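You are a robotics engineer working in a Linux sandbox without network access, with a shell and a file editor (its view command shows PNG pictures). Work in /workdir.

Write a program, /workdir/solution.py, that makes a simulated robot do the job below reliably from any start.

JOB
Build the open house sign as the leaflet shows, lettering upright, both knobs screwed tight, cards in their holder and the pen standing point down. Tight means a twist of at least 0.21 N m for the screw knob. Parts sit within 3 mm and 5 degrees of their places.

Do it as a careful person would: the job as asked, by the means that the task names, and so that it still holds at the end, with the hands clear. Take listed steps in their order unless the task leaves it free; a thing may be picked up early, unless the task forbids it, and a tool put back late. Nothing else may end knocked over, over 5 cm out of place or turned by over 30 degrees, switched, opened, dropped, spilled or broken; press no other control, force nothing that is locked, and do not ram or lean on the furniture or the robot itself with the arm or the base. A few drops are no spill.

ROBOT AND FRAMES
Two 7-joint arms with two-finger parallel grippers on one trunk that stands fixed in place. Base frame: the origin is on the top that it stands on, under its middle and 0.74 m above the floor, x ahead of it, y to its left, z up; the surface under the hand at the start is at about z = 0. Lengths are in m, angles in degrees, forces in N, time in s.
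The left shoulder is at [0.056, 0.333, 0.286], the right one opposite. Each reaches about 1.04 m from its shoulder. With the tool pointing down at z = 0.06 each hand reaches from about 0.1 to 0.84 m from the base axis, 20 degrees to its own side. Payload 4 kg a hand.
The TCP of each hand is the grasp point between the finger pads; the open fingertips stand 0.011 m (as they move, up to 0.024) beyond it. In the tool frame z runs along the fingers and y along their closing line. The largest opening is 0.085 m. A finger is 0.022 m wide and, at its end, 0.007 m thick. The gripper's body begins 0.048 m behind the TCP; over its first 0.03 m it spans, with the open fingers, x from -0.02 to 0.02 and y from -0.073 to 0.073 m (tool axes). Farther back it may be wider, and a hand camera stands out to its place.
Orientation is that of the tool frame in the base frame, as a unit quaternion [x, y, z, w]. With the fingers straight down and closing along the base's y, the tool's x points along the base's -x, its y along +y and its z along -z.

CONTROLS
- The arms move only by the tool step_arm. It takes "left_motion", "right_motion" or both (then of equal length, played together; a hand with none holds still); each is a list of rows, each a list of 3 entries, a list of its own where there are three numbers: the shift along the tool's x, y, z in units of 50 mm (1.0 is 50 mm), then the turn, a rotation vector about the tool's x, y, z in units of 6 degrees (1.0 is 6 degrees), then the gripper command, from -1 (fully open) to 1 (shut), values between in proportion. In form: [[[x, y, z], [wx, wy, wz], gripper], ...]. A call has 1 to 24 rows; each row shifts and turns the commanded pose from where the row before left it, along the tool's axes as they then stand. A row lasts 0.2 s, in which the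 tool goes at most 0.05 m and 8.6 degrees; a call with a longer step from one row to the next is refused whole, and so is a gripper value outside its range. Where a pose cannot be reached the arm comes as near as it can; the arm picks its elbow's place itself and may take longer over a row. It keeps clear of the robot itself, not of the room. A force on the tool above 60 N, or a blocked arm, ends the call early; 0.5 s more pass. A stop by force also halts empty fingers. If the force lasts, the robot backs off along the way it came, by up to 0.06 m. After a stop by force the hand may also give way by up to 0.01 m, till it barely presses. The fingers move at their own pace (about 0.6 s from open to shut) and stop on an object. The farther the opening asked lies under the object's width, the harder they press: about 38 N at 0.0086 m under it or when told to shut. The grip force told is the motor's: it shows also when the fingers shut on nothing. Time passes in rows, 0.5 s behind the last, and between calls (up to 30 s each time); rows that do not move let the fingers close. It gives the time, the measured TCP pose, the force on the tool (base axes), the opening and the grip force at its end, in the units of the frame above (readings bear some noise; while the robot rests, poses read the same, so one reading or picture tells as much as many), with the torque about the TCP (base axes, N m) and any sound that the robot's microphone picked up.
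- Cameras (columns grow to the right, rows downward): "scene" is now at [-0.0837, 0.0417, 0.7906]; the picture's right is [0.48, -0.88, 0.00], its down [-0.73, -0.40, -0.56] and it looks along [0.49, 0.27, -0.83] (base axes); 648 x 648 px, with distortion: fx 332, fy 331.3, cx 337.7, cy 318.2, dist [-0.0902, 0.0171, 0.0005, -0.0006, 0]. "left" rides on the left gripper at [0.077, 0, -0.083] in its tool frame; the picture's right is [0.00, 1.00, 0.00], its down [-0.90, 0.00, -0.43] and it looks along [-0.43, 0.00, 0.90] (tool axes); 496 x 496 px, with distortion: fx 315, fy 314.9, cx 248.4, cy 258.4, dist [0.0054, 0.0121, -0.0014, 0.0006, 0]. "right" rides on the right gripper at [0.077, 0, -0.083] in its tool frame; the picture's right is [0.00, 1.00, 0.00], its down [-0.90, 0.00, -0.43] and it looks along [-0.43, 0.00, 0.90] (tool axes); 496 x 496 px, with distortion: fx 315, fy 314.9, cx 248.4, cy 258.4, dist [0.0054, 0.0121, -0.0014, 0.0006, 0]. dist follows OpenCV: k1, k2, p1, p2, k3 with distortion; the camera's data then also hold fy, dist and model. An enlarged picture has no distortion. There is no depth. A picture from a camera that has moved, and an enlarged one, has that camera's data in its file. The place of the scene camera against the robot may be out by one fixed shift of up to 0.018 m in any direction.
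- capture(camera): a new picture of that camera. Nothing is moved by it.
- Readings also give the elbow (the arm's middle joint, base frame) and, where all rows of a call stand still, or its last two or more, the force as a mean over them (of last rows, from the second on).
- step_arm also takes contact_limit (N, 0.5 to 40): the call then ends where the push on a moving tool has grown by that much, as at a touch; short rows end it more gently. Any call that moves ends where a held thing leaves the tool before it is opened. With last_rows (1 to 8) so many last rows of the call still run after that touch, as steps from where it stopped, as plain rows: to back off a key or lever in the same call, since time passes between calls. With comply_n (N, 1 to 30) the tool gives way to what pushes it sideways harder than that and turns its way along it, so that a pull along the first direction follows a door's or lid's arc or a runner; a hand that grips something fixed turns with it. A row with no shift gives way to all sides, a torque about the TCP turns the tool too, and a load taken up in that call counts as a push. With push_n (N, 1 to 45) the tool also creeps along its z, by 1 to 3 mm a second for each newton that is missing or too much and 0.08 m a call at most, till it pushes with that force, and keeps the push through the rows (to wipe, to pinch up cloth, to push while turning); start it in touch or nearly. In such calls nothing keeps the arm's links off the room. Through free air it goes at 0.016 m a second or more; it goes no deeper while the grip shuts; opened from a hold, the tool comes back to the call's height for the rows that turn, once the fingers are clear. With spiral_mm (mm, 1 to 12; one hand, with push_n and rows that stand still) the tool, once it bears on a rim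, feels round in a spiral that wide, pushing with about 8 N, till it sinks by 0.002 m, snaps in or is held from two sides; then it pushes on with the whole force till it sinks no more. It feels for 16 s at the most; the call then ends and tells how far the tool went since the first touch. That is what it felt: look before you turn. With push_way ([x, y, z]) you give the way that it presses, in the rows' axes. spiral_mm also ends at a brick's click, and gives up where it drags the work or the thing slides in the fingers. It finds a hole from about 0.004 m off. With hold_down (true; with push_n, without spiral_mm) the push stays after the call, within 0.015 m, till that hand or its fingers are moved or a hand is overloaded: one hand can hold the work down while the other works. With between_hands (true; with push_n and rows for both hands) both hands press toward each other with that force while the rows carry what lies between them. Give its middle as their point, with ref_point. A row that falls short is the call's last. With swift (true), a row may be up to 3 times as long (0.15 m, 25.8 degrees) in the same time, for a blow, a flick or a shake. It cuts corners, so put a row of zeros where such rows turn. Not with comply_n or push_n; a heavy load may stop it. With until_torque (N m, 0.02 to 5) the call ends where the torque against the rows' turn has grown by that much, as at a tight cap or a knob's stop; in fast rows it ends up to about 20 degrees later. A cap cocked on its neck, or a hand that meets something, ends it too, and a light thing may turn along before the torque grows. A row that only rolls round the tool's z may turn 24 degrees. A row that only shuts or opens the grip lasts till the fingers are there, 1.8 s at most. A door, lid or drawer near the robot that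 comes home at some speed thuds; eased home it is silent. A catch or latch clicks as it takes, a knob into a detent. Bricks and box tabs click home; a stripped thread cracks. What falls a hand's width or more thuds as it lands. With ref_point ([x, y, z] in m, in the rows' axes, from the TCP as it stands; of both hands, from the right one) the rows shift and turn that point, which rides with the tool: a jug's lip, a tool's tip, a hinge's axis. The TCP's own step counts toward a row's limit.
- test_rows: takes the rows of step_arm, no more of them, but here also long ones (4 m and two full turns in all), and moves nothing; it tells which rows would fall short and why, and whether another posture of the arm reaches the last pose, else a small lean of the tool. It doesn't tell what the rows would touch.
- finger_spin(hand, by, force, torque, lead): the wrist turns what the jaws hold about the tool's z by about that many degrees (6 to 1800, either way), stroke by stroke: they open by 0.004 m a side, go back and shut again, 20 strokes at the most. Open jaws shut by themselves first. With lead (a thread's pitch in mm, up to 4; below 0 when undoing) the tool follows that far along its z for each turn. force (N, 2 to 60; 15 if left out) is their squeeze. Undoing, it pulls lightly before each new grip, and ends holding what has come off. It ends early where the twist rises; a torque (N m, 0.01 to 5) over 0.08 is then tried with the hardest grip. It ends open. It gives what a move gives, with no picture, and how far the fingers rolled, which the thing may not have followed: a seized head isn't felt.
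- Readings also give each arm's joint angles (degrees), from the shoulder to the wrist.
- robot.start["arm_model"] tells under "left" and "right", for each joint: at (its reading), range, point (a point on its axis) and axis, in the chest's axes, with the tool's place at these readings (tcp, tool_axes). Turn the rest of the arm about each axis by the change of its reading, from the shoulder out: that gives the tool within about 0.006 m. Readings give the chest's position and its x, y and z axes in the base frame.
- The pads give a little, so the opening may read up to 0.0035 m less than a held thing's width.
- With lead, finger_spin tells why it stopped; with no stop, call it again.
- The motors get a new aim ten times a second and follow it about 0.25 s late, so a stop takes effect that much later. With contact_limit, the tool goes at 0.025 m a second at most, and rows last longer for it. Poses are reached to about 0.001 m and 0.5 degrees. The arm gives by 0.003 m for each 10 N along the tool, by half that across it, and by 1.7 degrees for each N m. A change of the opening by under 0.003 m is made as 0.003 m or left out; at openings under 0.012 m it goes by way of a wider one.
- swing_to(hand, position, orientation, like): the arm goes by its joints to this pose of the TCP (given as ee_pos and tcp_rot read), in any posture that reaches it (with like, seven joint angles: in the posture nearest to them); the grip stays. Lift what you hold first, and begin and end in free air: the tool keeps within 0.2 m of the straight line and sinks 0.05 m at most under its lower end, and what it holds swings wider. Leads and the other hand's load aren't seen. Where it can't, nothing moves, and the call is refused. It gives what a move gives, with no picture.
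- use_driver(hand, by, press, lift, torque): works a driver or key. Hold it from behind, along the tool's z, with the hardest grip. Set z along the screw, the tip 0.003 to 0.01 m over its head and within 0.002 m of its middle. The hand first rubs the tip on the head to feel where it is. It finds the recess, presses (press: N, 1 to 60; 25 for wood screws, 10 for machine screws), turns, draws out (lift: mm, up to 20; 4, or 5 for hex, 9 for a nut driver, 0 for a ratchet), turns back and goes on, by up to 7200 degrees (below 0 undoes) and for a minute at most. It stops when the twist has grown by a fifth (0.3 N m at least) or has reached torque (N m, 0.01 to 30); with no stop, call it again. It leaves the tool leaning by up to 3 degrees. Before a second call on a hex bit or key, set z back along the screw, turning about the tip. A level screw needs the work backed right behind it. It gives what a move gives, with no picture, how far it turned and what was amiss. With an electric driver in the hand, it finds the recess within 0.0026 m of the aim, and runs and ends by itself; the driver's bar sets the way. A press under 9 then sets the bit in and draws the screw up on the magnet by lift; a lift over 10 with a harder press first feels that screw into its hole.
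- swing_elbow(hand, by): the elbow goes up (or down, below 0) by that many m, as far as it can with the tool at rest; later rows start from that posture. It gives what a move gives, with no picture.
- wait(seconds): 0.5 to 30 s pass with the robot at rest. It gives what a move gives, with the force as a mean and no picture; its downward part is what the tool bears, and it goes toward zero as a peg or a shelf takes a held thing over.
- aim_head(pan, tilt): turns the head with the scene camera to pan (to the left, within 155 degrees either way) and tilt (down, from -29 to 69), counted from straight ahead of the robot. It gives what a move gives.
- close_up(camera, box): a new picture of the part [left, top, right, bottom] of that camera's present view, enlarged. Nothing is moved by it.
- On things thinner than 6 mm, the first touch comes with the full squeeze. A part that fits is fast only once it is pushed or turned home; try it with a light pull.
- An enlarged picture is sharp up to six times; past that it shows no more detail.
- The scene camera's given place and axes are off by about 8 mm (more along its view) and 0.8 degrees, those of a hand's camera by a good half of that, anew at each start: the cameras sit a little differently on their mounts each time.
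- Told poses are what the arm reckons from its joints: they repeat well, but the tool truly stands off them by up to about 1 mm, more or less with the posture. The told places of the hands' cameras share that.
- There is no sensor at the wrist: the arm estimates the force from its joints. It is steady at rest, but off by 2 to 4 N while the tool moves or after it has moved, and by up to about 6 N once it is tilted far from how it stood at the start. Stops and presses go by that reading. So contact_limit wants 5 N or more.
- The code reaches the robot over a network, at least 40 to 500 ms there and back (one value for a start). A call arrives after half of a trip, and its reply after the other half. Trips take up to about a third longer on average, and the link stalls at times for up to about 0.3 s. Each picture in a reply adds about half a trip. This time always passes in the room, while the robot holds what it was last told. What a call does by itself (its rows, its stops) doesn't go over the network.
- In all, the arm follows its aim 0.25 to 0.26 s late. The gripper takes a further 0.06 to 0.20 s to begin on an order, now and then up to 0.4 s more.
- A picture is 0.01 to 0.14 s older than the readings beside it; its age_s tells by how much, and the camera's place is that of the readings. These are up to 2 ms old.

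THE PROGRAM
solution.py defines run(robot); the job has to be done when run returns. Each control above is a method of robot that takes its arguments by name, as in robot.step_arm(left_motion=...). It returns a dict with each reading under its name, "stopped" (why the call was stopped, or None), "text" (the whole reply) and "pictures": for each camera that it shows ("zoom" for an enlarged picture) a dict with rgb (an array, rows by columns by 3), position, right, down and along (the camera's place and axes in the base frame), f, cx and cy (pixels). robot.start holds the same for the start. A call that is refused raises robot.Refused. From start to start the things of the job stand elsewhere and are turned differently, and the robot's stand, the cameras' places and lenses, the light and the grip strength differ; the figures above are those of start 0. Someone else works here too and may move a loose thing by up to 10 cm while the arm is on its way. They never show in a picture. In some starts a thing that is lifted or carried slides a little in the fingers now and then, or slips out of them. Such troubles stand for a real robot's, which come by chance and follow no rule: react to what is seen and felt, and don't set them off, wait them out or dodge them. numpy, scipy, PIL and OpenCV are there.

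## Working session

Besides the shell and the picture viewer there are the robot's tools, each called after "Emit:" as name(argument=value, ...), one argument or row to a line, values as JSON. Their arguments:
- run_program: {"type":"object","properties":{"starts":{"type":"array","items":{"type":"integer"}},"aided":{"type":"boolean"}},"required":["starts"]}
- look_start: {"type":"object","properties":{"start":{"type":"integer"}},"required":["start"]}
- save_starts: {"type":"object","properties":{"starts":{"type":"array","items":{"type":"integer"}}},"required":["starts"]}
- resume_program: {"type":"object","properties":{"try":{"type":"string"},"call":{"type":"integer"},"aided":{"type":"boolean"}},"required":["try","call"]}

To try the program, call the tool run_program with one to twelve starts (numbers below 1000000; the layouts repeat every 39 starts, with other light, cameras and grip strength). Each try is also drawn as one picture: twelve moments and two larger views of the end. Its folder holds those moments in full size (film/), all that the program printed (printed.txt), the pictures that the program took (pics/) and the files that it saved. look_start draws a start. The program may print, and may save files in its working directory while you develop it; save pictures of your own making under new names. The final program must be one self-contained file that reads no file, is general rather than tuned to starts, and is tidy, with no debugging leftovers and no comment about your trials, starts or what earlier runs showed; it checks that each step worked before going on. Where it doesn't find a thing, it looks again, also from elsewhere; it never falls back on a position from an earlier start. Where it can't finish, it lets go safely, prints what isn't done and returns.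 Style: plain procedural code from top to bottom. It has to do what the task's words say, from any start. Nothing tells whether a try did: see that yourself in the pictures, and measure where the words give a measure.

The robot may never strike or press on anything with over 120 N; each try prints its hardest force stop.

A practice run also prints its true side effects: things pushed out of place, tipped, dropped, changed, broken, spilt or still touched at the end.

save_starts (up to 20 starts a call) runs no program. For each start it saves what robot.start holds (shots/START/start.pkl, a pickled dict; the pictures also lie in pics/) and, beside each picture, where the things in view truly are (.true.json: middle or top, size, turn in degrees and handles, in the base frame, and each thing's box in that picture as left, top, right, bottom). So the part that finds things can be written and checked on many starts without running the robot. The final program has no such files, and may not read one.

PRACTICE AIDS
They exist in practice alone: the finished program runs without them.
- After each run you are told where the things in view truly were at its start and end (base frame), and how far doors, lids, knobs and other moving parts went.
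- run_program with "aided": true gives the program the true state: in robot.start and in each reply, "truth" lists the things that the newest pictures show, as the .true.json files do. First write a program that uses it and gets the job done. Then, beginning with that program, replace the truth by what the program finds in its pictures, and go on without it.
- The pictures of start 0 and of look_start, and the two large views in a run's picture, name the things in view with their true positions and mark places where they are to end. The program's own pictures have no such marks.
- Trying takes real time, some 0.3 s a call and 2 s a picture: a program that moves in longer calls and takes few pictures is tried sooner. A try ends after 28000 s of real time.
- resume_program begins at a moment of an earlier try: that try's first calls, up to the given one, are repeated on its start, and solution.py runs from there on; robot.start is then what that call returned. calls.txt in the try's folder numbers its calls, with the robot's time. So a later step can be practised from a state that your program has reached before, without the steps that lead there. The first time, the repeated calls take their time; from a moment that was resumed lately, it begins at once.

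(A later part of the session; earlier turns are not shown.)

Emit:
run_program(
  starts=[259,273,277,279,280,284,286,287,290,291,292,294],
  aided=true,
)

```text
start 259: the program ran to its end; ended at 875 s after 495 calls; force stops 0; side effects: none; picture: runs/033_start259/film.png
truly, at the start (base frame, m): grooved post middle [0.405, 0.69, 0.101], turned -90.0 degrees; grooved post middle [0.405, 0.6, 0.101], turned 90.0 degrees; green sign strip middle [0.275, 0.645, 0.023], turned -90.0 degrees; red sign panel middle [0.34, 0.645, 0.051], turned -90.0 degrees; blue sign strip middle [0.21, 0.645, 0.023], turned -90.0 degrees; cap rail middle [0.38, 0.39, 0.025], turned -90.0 degrees; card holder middle [0.189, 0.142, 0.022], turned -54.0 degrees; business card pack middle [0.299, 0.02, 0.032], turned 63.0 degrees; guest pen middle [0.375, 0.155, 0.072], turned -90.0 degrees; screw knob middle [0.219, 0.236, 0.023], turned 109.0 degrees; screw knob middle [0.316, 0.17, 0.023], turned -108.0 degrees; sign leaflet middle [0.564, 0.262, 0.133], turned -88.0 degrees; studio microphone middle [0.4, -0.188, 0.069], turned -90.0 degrees; white lead middle [0.312, -0.203, 0.003]
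truly, at the end (base frame, m): grooved post middle [0.405, 0.69, 0.101], turned -90.0 degrees; grooved post middle [0.405, 0.6, 0.101], turned 90.0 degrees; green sign strip middle [0.275, 0.645, 0.023], turned -90.0 degrees; red sign panel middle [0.34, 0.645, 0.051], turned -90.0 degrees; blue sign strip middle [0.21, 0.645, 0.023], turned -90.0 degrees; cap rail middle [0.38, 0.39, 0.025], turned -90.0 degrees; card holder middle [0.189, 0.142, 0.022], turned -54.0 degrees; business card pack middle [0.312, 0.008, 0.013], turned 57.0 degrees; guest pen middle [0.375, 0.155, 0.072], turned -90.0 degrees; screw knob middle [0.406, 0.067, 0.027], turned 72.0 degrees; screw knob middle [0.408, -0.037, 0.018], turned 66.0 degrees; wiring chart middle [0.629, -0.5, 0.188], turned -90.0 degrees

start 273: the program ran to its end; ended at 1439 s after 720 calls; force stops 0; side effects: none; picture: runs/033_start273/film.png
truly, at the start (base frame, m): grooved post middle [0.405, 0.69, 0.101], turned -90.0 degrees; grooved post middle [0.405, 0.6, 0.101], turned 90.0 degrees; green sign strip middle [0.275, 0.645, 0.023], turned -90.0 degrees; red sign panel middle [0.34, 0.645, 0.051], turned -90.0 degrees; blue sign strip middle [0.21, 0.645, 0.023], turned -90.0 degrees; cap rail middle [0.38, 0.39, 0.025], turned -90.0 degrees; card holder middle [0.152, 0.119, 0.02], turned 154.0 degrees; business card pack middle [0.378, 0.061, 0.034], turned -50.0 degrees; guest pen middle [0.375, 0.155, 0.072], turned -90.0 degrees; screw knob middle [0.292, 0.249, 0.023], turned 74.0 degrees; screw knob middle [0.382, 0.207, 0.023], turned 139.0 degrees; studio microphone middle [0.4, -0.188, 0.069], turned -90.0 degrees; white lead middle [0.312, -0.203, 0.003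]; blue lead middle [0.246, -0.203, 0.003]; red lead middle [0.18, -0.203, 0.003]; desk camera middle [0.4, -0.313, 0.051], turned -90.0 degrees
truly, at the end (base frame, m): grooved post middle [0.28, 0.488, 0.109], turned -93.0 degrees; grooved post middle [0.28, 0.292, 0.109], turned 87.0 degrees; green sign strip middle [0.28, 0.39, 0.049], turned -90.0 degrees; red sign panel middle [0.28, 0.39, 0.107], turned -90.0 degrees; blue sign strip middle [0.28, 0.389, 0.165], turned -90.0 degrees; cap rail middle [0.279, 0.391, 0.187], turned -90.0 degrees; card holder middle [0.214, 0.429, 0.041], turned -90.0 degrees; business card pack middle [0.214, 0.429, 0.057], turned 90.0 degrees; guest pen middle [0.215, 0.314, 0.08], turned -100.0 degrees; screw knob middle [0.28, 0.488, 0.21], turned 122.0 degrees; screw knob middle [0.28, 0.292, 0.21], turned -144.0 degrees; wiring chart middle [0.629, -0.5, 0.188], turned -90.0 degrees; sign base middle [0.245, 0.39, 0.021], turned -90.0 degrees; sign parts board middle [0.305, 0.39, 0.017], turned -90.0 degrees

start 277: the program ran to its end; ended at 1303 s after 596 calls; force stops 0; side effects: none; picture: runs/033_start277/film.png
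truly, at the start (base frame, m): grooved post middle [0.455, 0.64, 0.101], turned -90.0 degrees; grooved post middle [0.455, 0.55, 0.101], turned 90.0 degrees; green sign strip middle [0.325, 0.595, 0.023], turned -90.0 degrees; red sign panel middle [0.39, 0.595, 0.051], turned -90.0 degrees; blue sign strip middle [0.26, 0.595, 0.023], turned -90.0 degrees; cap rail middle [0.43, 0.34, 0.025], turned -90.0 degrees; card holder middle [0.238, 0.043, 0.022], turned -131.0 degrees; business card pack middle [0.466, 0.027, 0.034], turned -49.0 degrees; guest pen middle [0.425, 0.105, 0.072], turned -90.0 degrees; screw knob middle [0.172, 0.173, 0.015], turned 166.0 degrees; screw knob middle [0.476, 0.182, 0.023], turned -132.0 degrees; sign leaflet middle [0.635, 0.248, 0.133], turned -94.0 degrees; sign parts board middle [0.355, 0.34, 0.017], turned -90.0 degrees; sign base middle [0.295, 0.34, 0.021], turned -90.0 degrees; studio microphone middle [0.45, -0.238, 0.069], turned -90.0 degrees
truly, at the end (base frame, m): grooved post middle [0.33, 0.438, 0.109], turned -93.0 degrees; grooved post middle [0.33, 0.242, 0.109], turned 87.0 degrees; green sign strip middle [0.33, 0.34, 0.049], turned -90.0 degrees; red sign panel middle [0.33, 0.341, 0.107], turned -90.0 degrees; blue sign strip middle [0.33, 0.341, 0.165], turned -90.0 degrees; cap rail middle [0.331, 0.34, 0.187], turned -90.0 degrees; card holder middle [0.265, 0.381, 0.041], turned 90.0 degrees; business card pack middle [0.264, 0.381, 0.057], turned 90.0 degrees; guest pen middle [0.265, 0.266, 0.08], turned -136.0 degrees; screw knob middle [0.33, 0.438, 0.21], turned -140.0 degrees; screw knob middle [0.33, 0.242, 0.21], turned 64.0 degrees; wiring chart middle [0.678, -0.55, 0.188], turned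 -90.0 degrees; sign base middle [0.295, 0.34, 0.021], turned -90.0 degrees; sign parts board middle [0.355, 0.34, 0.017], turned -90.0 degrees

start 279: the program ran to its end; ended at 1311 s after 624 calls; force stops 0; side effects: none; picture: runs/033_start279/film.png
truly, at the start (base frame, m): grooved post middle [0.455, 0.74, 0.101], turned -90.0 degrees; grooved post middle [0.455, 0.65, 0.101], turned 90.0 degrees; green sign strip middle [0.325, 0.695, 0.023], turned -90.0 degrees; red sign panel middle [0.39, 0.695, 0.051], turned -90.0 degrees; blue sign strip middle [0.26, 0.695, 0.023], turned -90.0 degrees; cap rail middle [0.43, 0.44, 0.025], turned -90.0 degrees; card holder middle [0.231, 0.179, 0.022], turned -108.0 degrees; business card pack middle [0.39, 0.129, 0.034], turned 49.0 degrees; guest pen middle [0.425, 0.205, 0.072], turned -90.0 degrees; screw knob middle [0.305, 0.167, 0.023], turned 175.0 degrees; screw knob middle [0.386, 0.238, 0.023], turned 146.0 degrees; studio microphone middle [0.45, -0.138, 0.069], turned -90.0 degrees; white lead middle [0.362, -0.153, 0.003]; blue lead middle [0.296, -0.153, 0.003]; sign base middle [0.295, 0.44, 0.021], turned -90.0 degrees; red lead middle [0.23, -0.153, 0.003]
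truly, at the end (base frame, m): grooved post middle [0.33, 0.538, 0.109], turned -93.0 degrees; grooved post middle [0.33, 0.342, 0.109], turned 87.0 degrees; green sign strip middle [0.33, 0.44, 0.049], turned -90.0 degrees; red sign panel middle [0.33, 0.44, 0.107], turned -90.0 degrees; blue sign strip middle [0.33, 0.439, 0.165], turned -90.0 degrees; cap rail middle [0.33, 0.439, 0.187], turned -90.0 degrees; card holder middle [0.264, 0.479, 0.041], turned 90.0 degrees; business card pack middle [0.265, 0.48, 0.057], turned -90.0 degrees; guest pen middle [0.265, 0.365, 0.08], turned -86.0 degrees; screw knob middle [0.33, 0.537, 0.21], turned 105.0 degrees; screw knob middle [0.33, 0.342, 0.21], turned -104.0 degrees; wiring chart middle [0.679, -0.45, 0.188], turned -90.0 degrees; sign base middle [0.295, 0.44, 0.021], turned -90.0 degrees; sign parts board middle [0.355, 0.44, 0.017], turned -90.0 degrees

start 280: the program ran to its end; ended at 1281 s after 530 calls; force stops 0; side effects: none; picture: runs/033_start280/film.png
truly, at the start (base frame, m): grooved post middle [0.455, 0.69, 0.101], turned -90.0 degrees; grooved post middle [0.455, 0.6, 0.101], turned 90.0 degrees; green sign strip middle [0.325, 0.645, 0.023], turned -90.0 degrees; red sign panel middle [0.39, 0.645, 0.051], turned -90.0 degrees; blue sign strip middle [0.26, 0.645, 0.023], turned -90.0 degrees; cap rail middle [0.43, 0.39, 0.025], turned -90.0 degrees; card holder middle [0.207, 0.004, 0.014], turned 148.0 degrees; business card pack middle [0.34, 0.105, 0.034], turned -90.0 degrees; guest pen middle [0.425, 0.155, 0.072], turned -90.0 degrees; screw knob middle [0.229, 0.169, 0.023], turned -148.0 degrees; screw knob middle [0.44, 0.237, 0.023], turned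 60.0 degrees; studio microphone middle [0.45, -0.188, 0.069], turned -90.0 degrees; sign leaflet middle [0.614, 0.402, 0.133], turned -91.0 degrees; sign parts board middle [0.355, 0.39, 0.017], turned -90.0 degrees; sign base middle [0.295, 0.39, 0.021], turned -90.0 degrees; white lead middle [0.362, -0.203, 0.003]
truly, at the end (base frame, m): grooved post middle [0.33, 0.488, 0.109], turned -94.0 degrees; grooved post middle [0.33, 0.292, 0.109], turned 87.0 degrees; green sign strip middle [0.33, 0.39, 0.049], turned -90.0 degrees; red sign panel middle [0.33, 0.39, 0.107], turned -90.0 degrees; blue sign strip middle [0.33, 0.39, 0.165], turned -90.0 degrees; cap rail middle [0.33, 0.39, 0.187], turned -90.0 degrees; card holder middle [0.264, 0.43, 0.041], turned -90.0 degrees; business card pack middle [0.264, 0.431, 0.057], turned 90.0 degrees; guest pen middle [0.265, 0.315, 0.08], turned -112.0 degrees; screw knob middle [0.33, 0.292, 0.21], turned -145.0 degrees; screw knob middle [0.33, 0.488, 0.21], turned -54.0 degrees; wiring chart middle [0.679, -0.5, 0.188], turned -90.0 degrees; sign base middle [0.295, 0.39, 0.021], turned -90.0 degrees; sign parts board middle [0.355, 0.39, 0.017], turned -90.0 degrees; desk camera middle [0.45, -0.313, 0.051], turned -90.0 degrees

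start 284: the program ran to its end; ended at 1045 s after 555 calls; force stops 0; side effects: none; picture: runs/033_start284/film.png
truly, at the start (base frame, m): grooved post middle [0.455, 0.69, 0.101], turned -90.0 degrees; grooved post middle [0.455, 0.6, 0.101], turned 90.0 degrees; green sign strip middle [0.325, 0.645, 0.023], turned -90.0 degrees; red sign panel middle [0.39, 0.645, 0.051], turned -90.0 degrees; blue sign strip middle [0.26, 0.645, 0.023], turned -90.0 degrees; cap rail middle [0.43, 0.39, 0.025], turned -90.0 degrees; card holder middle [0.209, -0.008, 0.014], turned 171.0 degrees; business card pack middle [0.378, 0.164, 0.034], turned 94.0 degrees; guest pen middle [0.425, 0.155, 0.072], turned -90.0 degrees; screw knob middle [0.154, 0.274, 0.015], turned 41.0 degrees; screw knob middle [0.474, 0.303, 0.023], turned 171.0 degrees; studio microphone middle [0.45, -0.188, 0.069], turned -90.0 degrees; sign parts board middle [0.355, 0.39, 0.017], turned -90.0 degrees; sign base middle [0.295, 0.39, 0.021], turned -90.0 degrees; white lead middle [0.362, -0.203, 0.003]; blue lead middle [0.296, -0.203, 0.003]
truly, at the end (base frame, m): grooved post middle [0.33, 0.292, 0.109], turned 90.0 degrees; green sign strip middle [0.33, 0.391, 0.049], turned -90.0 degrees; red sign panel middle [0.33, 0.391, 0.107], turned -90.0 degrees; blue sign strip middle [0.33, 0.391, 0.165], turned -90.0 degrees; cap rail middle [0.43, 0.39, 0.025], turned -90.0 degrees; card holder middle [0.209, -0.008, 0.014], turned 171.0 degrees; business card pack middle [0.378, 0.164, 0.034], turned 94.0 degrees; guest pen middle [0.425, 0.155, 0.072], turned -90.0 degrees; screw knob middle [0.426, 0.072, 0.027], turned -107.0 degrees; screw knob middle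 [0.265, 0.072, 0.027], turned 39.0 degrees; wiring chart middle [0.679, -0.5, 0.188], turned -90.0 degrees; blue lead middle [0.296, -0.203, 0.003]; red lead middle [0.23, -0.203, 0.003]; studio microphone middle [0.45, -0.188, 0.069], turned -90.0 degrees; white lead middle [0.362, -0.203, 0.003]; blue plug middle [0.279, -0.322, 0.006], turned 180.0 degrees

start 286: the program ran to its end; ended at 1373 s after 638 calls; force stops 0; side effects: none; picture: runs/033_start286/film.png
truly, at the start (base frame, m): grooved post middle [0.455, 0.64, 0.101], turned -90.0 degrees; grooved post middle [0.455, 0.55, 0.101], turned 90.0 degrees; green sign strip middle [0.325, 0.595, 0.023], turned -90.0 degrees; red sign panel middle [0.39, 0.595, 0.051], turned -90.0 degrees; blue sign strip middle [0.26, 0.595, 0.023], turned -90.0 degrees; cap rail middle [0.43, 0.34, 0.025], turned -90.0 degrees; card holder middle [0.222, 0.007, 0.022], turned -37.0 degrees; business card pack middle [0.472, 0.023, 0.034], turned 83.0 degrees; guest pen middle [0.425, 0.105, 0.072], turned -90.0 degrees; screw knob middle [0.302, 0.112, 0.023], turned 27.0 degrees; screw knob middle [0.48, 0.242, 0.023], turned -158.0 degrees; sign leaflet middle [0.649, 0.372, 0.133], turned -94.0 degrees; studio microphone middle [0.45, -0.238, 0.069], turned -90.0 degrees; sign parts board middle [0.355, 0.34, 0.017], turned -90.0 degrees; sign base middle [0.295, 0.34, 0.021], turned -90.0 degrees; white lead middle [0.362, -0.253, 0.003]
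truly, at the end (base frame, m): grooved post middle [0.33, 0.437, 0.111], turned -93.0 degrees; grooved post middle [0.33, 0.241, 0.109], turned 87.0 degrees; green sign strip middle [0.33, 0.34, 0.05], turned -90.0 degrees; red sign panel middle [0.33, 0.339, 0.108], turned -90.0 degrees; blue sign strip middle [0.33, 0.338, 0.166], turned -90.0 degrees; cap rail middle [0.33, 0.338, 0.188], turned -90.0 degrees; card holder middle [0.264, 0.381, 0.041], turned 90.0 degrees; business card pack middle [0.264, 0.381, 0.057], turned -90.0 degrees; guest pen middle [0.264, 0.265, 0.08], turned -138.0 degrees; screw knob middle [0.33, 0.436, 0.212], turned 6.0 degrees; screw knob middle [0.33, 0.24, 0.211], turned 73.0 degrees; wiring chart middle [0.678, -0.55, 0.188], turned -90.0 degrees; sign base middle [0.295, 0.34, 0.021], turned -90.0 degrees; sign parts board middle [0.355, 0.34, 0.017], turned -90.0 degrees; desk camera middle [0.45, -0.363, 0.051], turned -90.0 degrees

start 287: the program ran to its end; ended at 1223 s after 556 calls; force stops 0; side effects: none; picture: runs/033_start287/film.png
truly, at the start (base frame, m): grooved post middle [0.455, 0.74, 0.101], turned -90.0 degrees; grooved post middle [0.455, 0.65, 0.101], turned 90.0 degrees; green sign strip middle [0.325, 0.695, 0.023], turned -90.0 degrees; red sign panel middle [0.39, 0.695, 0.051], turned -90.0 degrees; blue sign strip middle [0.26, 0.695, 0.023], turned -90.0 degrees; cap rail middle [0.43, 0.44, 0.025], turned -90.0 degrees; card holder middle [0.238, 0.167, 0.022], turned -12.0 degrees; business card pack middle [0.424, 0.087, 0.034], turned -152.0 degrees; guest pen middle [0.425, 0.205, 0.072], turned -90.0 degrees; screw knob middle [0.178, 0.263, 0.015],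 turned 1.0 degrees; screw knob middle [0.474, 0.318, 0.023], turned -130.0 degrees; studio microphone middle [0.45, -0.138, 0.069], turned -90.0 degrees; white lead middle [0.362, -0.153, 0.003]; blue lead middle [0.296, -0.153, 0.003]; red lead middle [0.23, -0.153, 0.003]; desk camera middle [0.45, -0.262, 0.051], turned -90.0 degrees
truly, at the end (base frame, m): grooved post middle [0.33, 0.538, 0.109], turned -94.0 degrees; grooved post middle [0.33, 0.342, 0.109], turned 87.0 degrees; green sign strip middle [0.33, 0.439, 0.049], turned -90.0 degrees; red sign panel middle [0.33, 0.439, 0.107], turned -90.0 degrees; blue sign strip middle [0.33, 0.439, 0.165], turned -90.0 degrees; cap rail middle [0.329, 0.439, 0.187], turned -90.0 degrees; card holder middle [0.264, 0.479, 0.041], turned 90.0 degrees; business card pack middle [0.264, 0.478, 0.057], turned 90.0 degrees; guest pen middle [0.265, 0.364, 0.08], turned -83.0 degrees; screw knob middle [0.33, 0.342, 0.21], turned -144.0 degrees; screw knob middle [0.33, 0.538, 0.21], turned -71.0 degrees; wiring chart middle [0.679, -0.45, 0.188], turned -90.0 degrees; sign base middle [0.295, 0.44, 0.021], turned -90.0 degrees; sign parts board middle [0.355, 0.44, 0.017], turned -90.0 degrees

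start 290: the program ran to its end; ended at 1357 s after 547 calls; force stops 0; side effects: none; picture: runs/033_start290/film.png
truly, at the start (base frame, m): grooved post middle [0.455, 0.64, 0.101], turned -90.0 degrees; grooved post middle [0.455, 0.55, 0.101], turned 90.0 degrees; green sign strip middle [0.325, 0.595, 0.023], turned -90.0 degrees; red sign panel middle [0.39, 0.595, 0.051], turned -90.0 degrees; blue sign strip middle [0.26, 0.595, 0.023], turned -90.0 degrees; cap rail middle [0.43, 0.34, 0.025], turned -90.0 degrees; card holder middle [0.225, 0.005, 0.022], turned 51.0 degrees; business card pack middle [0.391, 0.095, 0.034], turned 88.0 degrees; guest pen middle [0.425, 0.105, 0.072], turned -90.0 degrees; screw knob middle [0.181, 0.294, 0.015], turned 112.0 degrees; screw knob middle [0.473, 0.157, 0.023], turned -24.0 degrees; sign leaflet middle [0.646, 0.399, 0.133], turned -83.0 degrees; sign parts board middle [0.355, 0.34, 0.017], turned -90.0 degrees; studio microphone middle [0.45, -0.238, 0.069], turned -90.0 degrees; sign base middle [0.295, 0.34, 0.021], turned -90.0 degrees; white lead middle [0.362, -0.253, 0.003]
truly, at the end (base frame, m): grooved post middle [0.33, 0.438, 0.109], turned -93.0 degrees; grooved post middle [0.33, 0.242, 0.109], turned 87.0 degrees; green sign strip middle [0.33, 0.341, 0.049], turned -90.0 degrees; red sign panel middle [0.33, 0.34, 0.107], turned -90.0 degrees; blue sign strip middle [0.33, 0.34, 0.165], turned -90.0 degrees; cap rail middle [0.329, 0.341, 0.187], turned -90.0 degrees; card holder middle [0.264, 0.38, 0.041], turned 90.0 degrees; business card pack middle [0.264, 0.381, 0.057], turned -90.0 degrees; guest pen middle [0.265, 0.265, 0.08], turned -141.0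 degrees; screw knob middle [0.33, 0.438, 0.21], turned 59.0 degrees; screw knob middle [0.33, 0.242, 0.21], turned 2.0 degrees; wiring chart middle [0.678, -0.55, 0.188], turned -90.0 degrees; sign base middle [0.295, 0.34, 0.021], turned -90.0 degrees; sign parts board middle [0.355, 0.34, 0.017], turned -90.0 degrees; desk camera middle [0.45, -0.363, 0.051], turned -90.0 degrees

start 291: the program ran to its end; ended at 1331 s after 563 calls; force stops 0; side effects: none; picture: runs/033_start291/film.png
truly, at the start (base frame, m): grooved post middle [0.455, 0.69, 0.101], turned -90.0 degrees; grooved post middle [0.455, 0.6, 0.101], turned 90.0 degrees; green sign strip middle [0.325, 0.645, 0.023], turned -90.0 degrees; red sign panel middle [0.39, 0.645, 0.051], turned -90.0 degrees; blue sign strip middle [0.26, 0.645, 0.023], turned -90.0 degrees; cap rail middle [0.43, 0.39, 0.025], turned -90.0 degrees; card holder middle [0.188, 0.111, 0.019], turned -57.0 degrees; business card pack middle [0.488, 0.114, 0.034], turned 120.0 degrees; guest pen middle [0.425, 0.155, 0.072], turned -90.0 degrees; screw knob middle [0.181, 0.208, 0.015], turned -147.0 degrees; screw knob middle [0.384, 0.224, 0.023], turned 119.0 degrees; sign parts board middle [0.355, 0.39, 0.017], turned -90.0 degrees; sign base middle [0.295, 0.39, 0.021], turned -90.0 degrees; sign leaflet middle [0.667, 0.474, 0.133], turned -91.0 degrees; studio microphone middle [0.45, -0.188, 0.069], turned -90.0 degrees; white lead middle [0.362, -0.203, 0.003]
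truly, at the end (base frame, m): grooved post middle [0.33, 0.488, 0.109], turned -93.0 degrees; grooved post middle [0.33, 0.292, 0.109], turned 87.0 degrees; green sign strip middle [0.33, 0.39, 0.049], turned -90.0 degrees; red sign panel middle [0.33, 0.39, 0.107], turned -90.0 degrees; blue sign strip middle [0.33, 0.39, 0.165], turned -90.0 degrees; cap rail middle [0.33, 0.391, 0.187], turned -90.0 degrees; card holder middle [0.265, 0.429, 0.041], turned 90.0 degrees; business card pack middle [0.264, 0.43, 0.057], turned 90.0 degrees; guest pen middle [0.265, 0.314, 0.08], turned -120.0 degrees; screw knob middle [0.33, 0.488, 0.21], turned -145.0 degrees; screw knob middle [0.33, 0.292, 0.21], turned 55.0 degrees; wiring chart middle [0.679, -0.5, 0.188], turned -90.0 degrees; sign base middle [0.295, 0.39, 0.021], turned -90.0 degrees; sign parts board middle [0.355, 0.39, 0.017], turned -90.0 degrees; desk camera middle [0.45, -0.313, 0.051], turned -90.0 degrees

start 292: the program ran to its end; ended at 1418 s after 636 calls; force stops 0; side effects: none; picture: runs/033_start292/film.png
truly, at the start (base frame, m): grooved post middle [0.455, 0.64, 0.101], turned -90.0 degrees; grooved post middle [0.455, 0.55, 0.101], turned 90.0 degrees; green sign strip middle [0.325, 0.595, 0.023], turned -90.0 degrees; red sign panel middle [0.39, 0.595, 0.051], turned -90.0 degrees; blue sign strip middle [0.26, 0.595, 0.023], turned -90.0 degrees; cap rail middle [0.43, 0.34, 0.025], turned -90.0 degrees; card holder middle [0.22, 0.099, 0.022], turned -13.0 degrees; business card pack middle [0.424, -0.007, 0.034], turned -113.0 degrees; guest pen middle [0.425, 0.105, 0.072], turned -90.0 degrees; screw knob middle [0.155, 0.251, 0.015], turned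 -49.0 degrees; screw knob middle [0.448, 0.164, 0.023], turned -90.0 degrees; studio microphone middle [0.45, -0.238, 0.069], turned -90.0 degrees; sign base middle [0.295, 0.34, 0.021], turned -90.0 degrees; white lead middle [0.362, -0.253, 0.003]; sign parts board middle [0.355, 0.34, 0.017], turned -90.0 degrees; blue lead middle [0.296, -0.253, 0.003]
truly, at the end (base frame, m): grooved post middle [0.33, 0.438, 0.109], turned -94.0 degrees; grooved post middle [0.33, 0.242, 0.109], turned 87.0 degrees; green sign strip middle [0.33, 0.341, 0.049], turned -90.0 degrees; red sign panel middle [0.33, 0.34, 0.107], turned -90.0 degrees; blue sign strip middle [0.33, 0.341, 0.165], turned -90.0 degrees; cap rail middle [0.33, 0.34, 0.187], turned -90.0 degrees; card holder middle [0.264, 0.38, 0.041], turned 90.0 degrees; business card pack middle [0.263, 0.381, 0.057], turned 91.0 degrees; guest pen middle [0.264, 0.264, 0.08], turned -139.0 degrees; screw knob middle [0.33, 0.438, 0.21], turned -18.0 degrees; screw knob middle [0.33, 0.242, 0.21], turned 45.0 degrees; wiring chart middle [0.678, -0.55, 0.188], turned -90.0 degrees; sign base middle [0.295, 0.34, 0.021], turned -90.0 degrees; sign parts board middle [0.355, 0.34, 0.017], turned -90.0 degrees; desk camera middle [0.45, -0.363, 0.051], turned -90.0 degrees

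start 294: the program ran to its end; ended at 1518 s after 647 calls; force stops 0; side effects: none; picture: runs/033_start294/film.png
truly, at the start (base frame, m): grooved post middle [0.455, 0.74, 0.101], turned -90.0 degrees; grooved post middle [0.455, 0.65, 0.101], turned 90.0 degrees; green sign strip middle [0.325, 0.695, 0.023], turned -90.0 degrees; red sign panel middle [0.39, 0.695, 0.051], turned -90.0 degrees; blue sign strip middle [0.26, 0.695, 0.023], turned -90.0 degrees; cap rail middle [0.43, 0.44, 0.025], turned -90.0 degrees; card holder middle [0.237, 0.129, 0.022], turned -143.0 degrees; business card pack middle [0.375, 0.084, 0.034], turned -91.0 degrees; guest pen middle [0.425, 0.205, 0.072], turned -90.0 degrees; screw knob middle [0.143, 0.322, 0.015], turned 88.0 degrees; screw knob middle [0.458, 0.271, 0.023], turned -177.0 degrees; sign base middle [0.295, 0.44, 0.021], turned -90.0 degrees; sign parts board middle [0.355, 0.44, 0.017], turned -90.0 degrees; studio microphone middle [0.45, -0.138, 0.069], turned -90.0 degrees; sign leaflet middle [0.638, 0.479, 0.133], turned -98.0 degrees; white lead middle [0.362, -0.153, 0.003]
truly, at the end (base frame, m): grooved post middle [0.33, 0.538, 0.109], turned -93.0 degrees; grooved post middle [0.33, 0.342, 0.109], turned 87.0 degrees; green sign strip middle [0.33, 0.439, 0.049], turned -90.0 degrees; red sign panel middle [0.33, 0.44, 0.107], turned -90.0 degrees; blue sign strip middle [0.33, 0.44, 0.165], turned -90.0 degrees; cap rail middle [0.33, 0.44, 0.187], turned -90.0 degrees; card holder middle [0.264, 0.48, 0.041], turned -90.0 degrees; business card pack middle [0.265, 0.481, 0.057], turned -90.0 degrees; guest pen middle [0.265, 0.365, 0.08], turned -63.0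 degrees; screw knob middle [0.33, 0.342, 0.21], turned -118.0 degrees; screw knob middle [0.33, 0.537, 0.21], turned -40.0 degrees; wiring chart middle [0.679, -0.45, 0.188], turned -90.0 degrees; sign base middle [0.295, 0.44, 0.021], turned -90.0 degrees; sign parts board middle [0.355, 0.44, 0.017], turned -90.0 degrees
```

```bash
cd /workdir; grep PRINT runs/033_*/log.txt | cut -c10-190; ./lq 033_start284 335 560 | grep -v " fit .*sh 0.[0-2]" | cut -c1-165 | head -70
```

```text
start259/log.txt:228 422.6 PRINT the second knob could not be measured; trying again
start259/log.txt:417 728.0 PRINT the second knob was not found; trying again
start259/log.txt:492 873.7 PRINT Stopped: the second knob was not found. Not in place: first post, second post, green strip, red panel, blue strip, rail, first knob, second knob, ho
start273/log.txt:106 220.1 PRINT the arm was stopped: stopped in row 8 (left hand): the held thing left the tool; the commanded pose is now the measured one; trying again
start273/log.txt:535 1172.2 PRINT the holder does not go in; trying again
start273/log.txt:621 1288.9 PRINT the arm was stopped: stopped in row 9 (left hand): the held thing left the tool; the commanded pose is now the measured one; trying again
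start273/log.txt:646 1331.5 PRINT the arm was stopped: stopped in row 3 (left hand): the held thing left the tool; the commanded pose is now the measured one; trying again
start279/log.txt:104 213.4 PRINT the arm was stopped: stopped in row 13 (left hand): the held thing left the tool; the commanded pose is now the measured one; trying again
start279/log.txt:211 355.2 PRINT the arm was stopped: stopped in row 1 (left hand): the held thing left the tool; the commanded pose is now the measured one; trying again
start284/log.txt:355 604.8 PRINT the arm was stopped: stopped in row 5 (left hand): the held thing left the tool; the commanded pose is now the measured one; trying again
start284/log.txt:454 827.6 PRINT the blue strip was not found; trying again
start284/log.txt:552 1041.1 PRINT Stopped: the blue strip was not found. Not in place: blue strip, rail, first knob, second knob, holder, cards, pen.
start286/log.txt:455 919.4 PRINT the second knob does not catch its stud; trying again
start286/log.txt:553 1256.9 PRINT the cards has slid too far in the fingers; trying again
start287/log.txt:100 214.1 PRINT the arm was stopped: stopped in row 6 (left hand): the held thing left the tool; the commanded pose is now the measured one; trying again
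start287/log.txt:146 277.9 PRINT the arm was stopped: stopped in row 5 (left hand): the held thing left the tool; the commanded pose is now the measured one; trying again
start292/log.txt:526 1248.3 PRINT the arm was stopped: stopped in row 12 (left hand): the held thing left the tool; the commanded pose is now the measured one; trying again
start292/log.txt:553 1291.6 PRINT the arm was stopped: stopped in row 3 (left hand): the held thing left the tool; the commanded pose is now the measured one; trying again
start294/log.txt:367 677.6 PRINT the arm was stopped: stopped in row 4 (left hand): the held thing left the tool; the commanded pose is now the measured one; trying again
start294/log.txt:453 1025.9 PRINT the arm was stopped: stopped in row 2 (left hand): the held thing left the tool; the commanded pose is now the measured one; trying again
339 583.8    fit blue strip pic 338 n 1 sh 0.75 p 0.85 (0.3294 0.3921 0.1654 y89.9 t0.4) err[-0.6  0.1  0.4] T[y-90 t0] 
339 583.8 load moved [ 0.1 -0.  -0.2 -0.  -0.3  0. ] host shift [0. 0. 0. 0. 0. 0.] w 0.0061
339 583.8 lowered short 0.8 feel [0. 0. 0.] off [0.34 0.32] (0.330 0.392 0.193 lean 0 cam 90) F [1.2, -0.8, -1.1]
340 585.6 grip 0.015 -> 0.0148 0.1
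344 588.7    fit blue strip pic 343 n 1 sh 0.69 p 0.86 (0.3298 0.3912 0.1651 y90.0 t0.2) err[-0.2  0.2  0.1] T[y-90 t0] 
344 588.7 NOT IN PLACE blue strip [ 1.1  4.4 -0.9 -0.2 -2.5 -0.1]
344 588.7 plan blue strip cost 0.0 tool (0.329 0.396 0.187 lean 3 cam 90) grasp [ 0.  0. 38.] w6  to [0.33, 0.391, 0.15] t0 0.1s
347 593.1    fit blue strip pic 347 n 1 sh 0.80 p 0.94 (0.3304 0.3956 0.1641 y89.9 t2.5) err[ 0.4  4.6 -0.9] T[y-90 t0] 
347 593.1 plan blue strip cost -4.0 tool (0.329 0.396 0.187 lean 3 cam 90) grasp [ 0.  0. 38.] w6  to [0.33, 0.391, 0.15] t0 0.1s
351 599.8 grip 0.000 -> 0.0061 18.5
352 599.8    stop: step_arm stopped in row 5 (left hand): the held thing left the tool; the commanded pose is now the measured one F [-0.2, 0.5, -1.6] w 0.0
353 602.4 TROUBLE in move : the arm was stopped: stopped in row 5 (left hand): the held thing left the tool; the commanded pose is now the measured one
355 604.8 PRINT the arm was stopped: stopped in row 5 (left hand): the held thing left the tool; the commanded pose is now the measured one; trying again
368 628.3 spot blue strip (0.2913 0.4184 0.0490 y90.2 t0.0) err[ -38.7   27.4 -116. ] T[y-90 t0] 0.4s
386 669.5 spot blue strip (0.3167 -0.1714 0.0150 y89.1 t0.0) err[ -13.3 -562.4 -150. ] T[y-90 t0] 1.5s
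407 717.4 spot blue strip (0.2835 -0.1226 0.0930 y59.5 t90.0) err[ -46.5 -513.6  -72. ] T[y-90 t0] 1.5s
425 756.7 spot blue strip (0.3162 -0.1679 0.0930 y-92.5 t90.0) err[ -13.8 -558.9  -72. ] T[y-90 t0] 1.6s
444 800.0 spot blue strip (0.2818 -0.1272 0.0930 y72.0 t90.0) err[ -48.2 -518.2  -72. ] T[y-90 t0] 1.6s
453 819.5 TROUBLE in locate : the blue strip was not found
454 827.6 PRINT the blue strip was not found; trying again
466 845.6 spot blue strip (0.2785 -0.1765 0.0150 y91.9 t0.0) err[ -51.5 -567.5 -150. ] T[y-90 t0] 0.5s
483 880.6 spot blue strip (0.3166 -0.1726 0.0150 y89.2 t0.0) err[ -13.4 -563.6 -150. ] T[y-90 t0] 1.7s
504 929.1 spot blue strip (0.2845 -0.1208 0.0930 y55.0 t90.0) err[ -45.5 -511.8  -72. ] T[y-90 t0] 1.7s
522 968.6 spot blue strip (0.3171 -0.1564 0.0930 y-91.0 t90.0) err[ -12.9 -547.4  -72. ] T[y-90 t0] 1.5s
542 1014.0 spot blue strip (0.2847 -0.1190 0.0930 y65.6 t90.0) err[ -45.3 -510.   -72. ] T[y-90 t0] 1.7s
551 1033.0 TROUBLE in locate : the blue strip was not found
552 1041.1 PRINT Stopped: the blue strip was not found. Not in place: blue strip, rail, first knob, second knob, holder, cards, pen.
553 1044.5 END cpu 196 pics 169
```

```bash
cd /workdir && awk '$1>=344 && $1<=365' runs/033_start284/log.txt | grep -v swing | cut -c1-150 | head -44; N=8 python ev.py 033_start284 blue 343 | cut -c1-170; cp a.png a1.png; grep -n "blue strip pic 3[56]" runs/033_start284/log.txt | awk '{print $8}' | uniq
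```

```text
344 588.7    fit blue strip pic 343 n 1 sh 0.86 p 0.91 (0.3303 0.3917 0.1645 y89.9 t2.4) err[ 0.3  0.7 -0.5] T[y-90 t0] 
344 588.7    fit blue strip pic 343 n 21 sh 0.86 p 0.94 (0.3303 0.3956 0.1641 y89.9 t2.5) err[ 0.3  4.6 -0.9] T[y-90 t0] 
344 588.7    fit blue strip pic 343 n 1 sh 0.69 p 0.86 (0.3298 0.3912 0.1651 y90.0 t0.2) err[-0.2  0.2  0.1] T[y-90 t0] 
344 588.7 NOT IN PLACE blue strip [ 1.1  4.4 -0.9 -0.2 -2.5 -0.1]
344 588.7 plan blue strip cost 0.0 tool (0.329 0.396 0.187 lean 3 cam 90) grasp [ 0.  0. 38.] w6  to [0.33, 0.391, 0.15] t0 0.1s
347 593.1    fit blue strip pic 347 n 1 sh 0.80 p 0.94 (0.3304 0.3956 0.1641 y89.9 t2.5) err[ 0.4  4.6 -0.9] T[y-90 t0] 
347 593.1 plan blue strip cost -4.0 tool (0.329 0.396 0.187 lean 3 cam 90) grasp [ 0.  0. 38.] w6  to [0.33, 0.391, 0.15] t0 0.1s
351 599.8 grip 0.000 -> 0.0061 18.5
352 599.8    stop: step_arm stopped in row 5 (left hand): the held thing left the tool; the commanded pose is now the measured one F [-0.2, 0.5, -1.6]
353 602.4 TROUBLE in move : the arm was stopped: stopped in row 5 (left hand): the held thing left the tool; the commanded pose is now the measured on
355 604.8 PRINT the arm was stopped: stopped in row 5 (left hand): the held thing left the tool; the commanded pose is now the measured one; trying ag
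364 617.9    fit blue strip pic 359 n 1 sh 0.13 p 0.00 (0.3284 0.3948 0.0236 y89.9 t2.4) err[  -1.6    3.8 -141.4] T[y-90 t0] 
364 617.9    fit blue strip pic 359 n 21 sh 0.13 p 0.00 (0.3284 0.3992 0.0236 y89.8 t2.5) err[  -1.6    8.2 -141.4] T[y-90 t0] 
364 617.9    fit blue strip pic 359 n 30 sh 0.23 p 0.27 (0.2788 0.4025 0.0494 y166.1 t137.9) err[ -51.2   11.5 -115.6] T[y-90 t0] 
364 617.9    fit blue strip pic 359 n 21 sh 0.23 p 0.38 (0.2775 0.3827 0.0463 y166.1 t138.1) err[ -52.5   -8.3 -118.7] T[y-90 t0] 
364 617.9    fit blue strip pic 359 n 4 sh 0.16 p 0.29 (0.2805 0.4053 0.0490 y90.9 t0.0) err[ -49.5   14.3 -116. ] T[y-90 t0] 
364 617.9    fit blue strip pic 359 n 21 sh 0.20 p 0.37 (0.2800 0.4223 0.0490 y90.0 t0.0) err[ -50.    31.3 -116. ] T[y-90 t0] 
364 617.9    fit blue strip pic 359 n 21 sh 0.20 p 0.37 (0.2799 0.4223 0.0490 y90.0 t0.4) err[ -50.1   31.3 -116. ] T[y-90 t0] 
364 617.9    fit blue strip pic 359 n 22 sh 0.21 p 0.37 (0.2798 0.4224 0.0490 y89.9 t1.1) err[ -50.2   31.4 -116. ] T[y-90 t0] 
033_284 insp 343 blue strip  ok  sh 0.86 p 0.94 n 296 e0   0.9 err [ 0.3  4.6 -0.9] tilt   2.5 yaw   -0.1  BAD 1.3s
{'name': 'blue sign strip', 'centre': [0.33, 0.391, 0.165], 'size': [0.186, 0.006, 0.03], 'yaw': -90.0, 'tilt': 0, 'foot_top_z': [0.15, 0.18]}
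    (0.3303 0.3956 0.1641 yaw 89.9 tilt 2.5) sh 0.86 p 0.94 sc 1.10
    (0.3303 0.3876 0.1641 yaw 89.9 tilt 2.5) sh 0.86 p 0.93 sc 1.10
    (0.3303 0.3917 0.1645 yaw 89.9 tilt 2.4) sh 0.86 p 0.91 sc 1.10
    (0.3303 0.3916 0.1641 yaw 89.9 tilt 2.5) sh 0.85 p 0.94 sc 1.09
    (0.3303 0.3986 0.1641 yaw 89.9 tilt 2.5) sh 0.83 p 0.92 sc 1.07
    (0.3303 0.3849 0.1641 yaw 89.9 tilt 2.5) sh 0.78 p 0.98 sc 1.04
    (0.3303 0.3803 0.1642 yaw 89.9 tilt 2.5) sh 0.78 p 0.94 sc 1.03
    (0.3303 0.4034 0.1641 yaw 89.9 tilt 2.5) sh 0.77 p 0.95 sc 1.03
n
```

```bash
cd /workdir && ./lq 033_start259 118 260 | grep -v " fit .*sh 0.[0-2]" | cut -c1-165 | head -60
```

```text
119 255.8    fit first knob pic 118 n 1 sh 0.47 p 0.82 (0.4039 0.0666 0.0551 y-90.0 t0.5) err[-2.1  0.6  1.1] T[y72 t0] 
119 255.8 load moved [ 0.8  0.  -0.2 -0.  -0.2  0. ] host shift [0. 0. 0. 0. 0. 0.] w 0.03
123 264.4 lowered short 0.9 feel [0. 0. 0.] off [-0.2  -0.07] (0.405 0.052 0.040 lean 45 cam -90) F [3.1, -0.1, -1.8]
124 265.5 grip 0.039 -> 0.0395 0.1
128 268.4    fit first knob pic 127 n 1 sh 0.68 p 0.90 (0.4014 0.0673 0.0267 y-88.1 t0.0) err[-4.6  0.3 -0.3] T[y72 t0] 
128 268.4 === bring second knob
128 268.4 plan second knob cost 22.0 tool (0.313 0.163 0.040 lean 30 cam -108) grasp [-17.   -5.   18.5] w37  to [0.451, -0.003, 0.015] t90 3.7s
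136 282.7    fit second knob pic 135 n 3 sh 0.82 p 0.69 (0.3120 0.1725 0.0227 y161.0 t90.0) err[-4.   2.5 -0.3] T[y-108 t90] 
145 294.9    fit second knob pic 141 n 3 sh 0.64 p 0.88 (0.3145 0.1673 0.0227 y163.0 t90.0) err[-1.5 -2.7 -0.3] T[y-108 t90] 
145 294.9 plan second knob cost 18.7 tool (0.313 0.163 0.040 lean 30 cam -107) grasp [-17.   -5.   18.5] w37  to [0.451, -0.003, 0.015] t90 0.0s
152 306.2    fit second knob pic 151 n 3 sh 0.83 p 0.67 (0.3121 0.1729 0.0227 y162.1 t90.0) err[-3.9  2.9 -0.3] T[y-108 t90] 
161 318.5    fit second knob pic 157 n 3 sh 0.64 p 0.87 (0.3144 0.1674 0.0227 y163.1 t90.0) err[-1.6 -2.6 -0.3] T[y-108 t90] 
161 318.5 plan second knob cost 18.7 tool (0.313 0.163 0.040 lean 30 cam -107) grasp [-17.   -5.   18.5] w37  to [0.451, -0.003, 0.015] t90 0.0s
168 330.0    fit second knob pic 167 n 3 sh 0.43 p 0.73 (0.3114 0.1720 0.0227 y146.5 t90.0) err[-4.6  2.  -0.3] T[y-108 t90] 
178 344.2    fit second knob pic 174 n 3 sh 0.64 p 0.88 (0.3147 0.1674 0.0227 y163.3 t90.0) err[-1.3 -2.6 -0.3] T[y-108 t90] 
178 344.2 plan second knob cost 18.7 tool (0.314 0.163 0.040 lean 30 cam -107) grasp [-17.   -5.   18.5] w37  to [0.451, -0.003, 0.015] t90 0.0s
182 354.6    fit second knob pic 182 n 1 sh 0.30 p 0.78 (0.3147 0.1674 0.0227 y163.3 t90.0) err[-1.3 -2.6 -0.3] T[y-108 t90] 
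185 355.9    fit second knob pic 184 n 3 sh 0.84 p 0.69 (0.3120 0.1724 0.0227 y160.7 t90.0) err[-4.   2.4 -0.3] T[y-108 t90] 
194 368.3    fit second knob pic 190 n 3 sh 0.66 p 0.88 (0.3141 0.1673 0.0227 y163.0 t90.0) err[-1.9 -2.7 -0.3] T[y-108 t90] 
194 368.3 plan second knob cost 18.7 tool (0.313 0.163 0.040 lean 30 cam -107) grasp [-17.   -5.   18.5] w37  to [0.451, -0.003, 0.015] t90 0.0s
201 380.1    fit second knob pic 200 n 3 sh 0.86 p 0.71 (0.3120 0.1726 0.0227 y160.7 t90.0) err[-4.   2.6 -0.3] T[y-108 t90] 
210 392.6    fit second knob pic 206 n 3 sh 0.65 p 0.87 (0.3144 0.1674 0.0227 y163.2 t90.0) err[-1.6 -2.6 -0.3] T[y-108 t90] 
210 392.6 plan second knob cost 18.7 tool (0.313 0.163 0.040 lean 30 cam -107) grasp [-17.   -5.   18.5] w37  to [0.451, -0.003, 0.015] t90 0.0s
214 403.0    fit second knob pic 214 n 1 sh 0.33 p 0.79 (0.3148 0.1673 0.0227 y163.2 t90.0) err[-1.2 -2.7 -0.3] T[y-108 t90] 
217 404.4    fit second knob pic 216 n 3 sh 0.85 p 0.71 (0.3119 0.1727 0.0227 y160.7 t90.0) err[-4.1  2.7 -0.3] T[y-108 t90] 
227 418.9    fit second knob pic 223 n 3 sh 0.62 p 0.88 (0.3144 0.1674 0.0227 y163.3 t90.0) err[-1.6 -2.6 -0.3] T[y-108 t90] 
227 418.9 TROUBLE in take : the second knob could not be measured
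228 422.6 PRINT the second knob could not be measured; trying again
236 430.6    fit second knob pic 232 n 3 sh 0.75 p 0.86 (0.3138 0.1674 0.0227 y162.2 t90.0) err[-2.2 -2.6 -0.3] T[y-108 t90] 
236 430.6 plan second knob cost 23.2 tool (0.313 0.163 0.040 lean 30 cam 72) grasp [-17.   -5.   18.5] w37  to [0.336, -0.013, 0.015] t90 4.1s
241 448.5    fit second knob pic 241 n 1 sh 0.50 p 0.84 (0.3148 0.1679 0.0227 y161.9 t90.0) err[-1.2 -2.1 -0.3] T[y-108 t90] 
241 448.5 plan second knob cost 18.4 tool (0.314 0.164 0.040 lean 30 cam 72) grasp [-17.   -5.   18.5] w37  to [0.336, -0.013, 0.015] t90 0.0s
245 454.4 grip 0.000 -> 0.0369 40.0
253 466.7    fit second knob pic 252 n 1 sh 0.66 p 0.91 (0.3540 -0.0124 0.0390 y0.2 t90.0) err[-1.   3.6 -3. ] T[y-90 t90] 
253 466.7 load moved [  7.9   0.1   9.4  -0.  -29.9   0.1] host shift [0. 0. 0. 0. 0. 0.] w 0.0369
256 474.1 lowered short -3.4 feel [0. 0. 0.] off [-0.57  0.53] (0.354 -0.008 0.033 lean 23 cam -90) F [-0.5, 0.4, -0.7]
257 475.3 grip 0.046 -> 0.0464 0.2
```

```bash
cd /workdir && sed -n 395,500p runs/033_start286/log.txt | grep -v "swing\|stop: step_arm contact" | awk '/ fit /{if(p!="" && k!=$1)print p; p=$0; k=$1; next} {if(p!=""){print p; p=""}; print}' | cut -c1-165 | sed -n '/bring second knob/,$p' | head -60
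```

```text
(no output)
```

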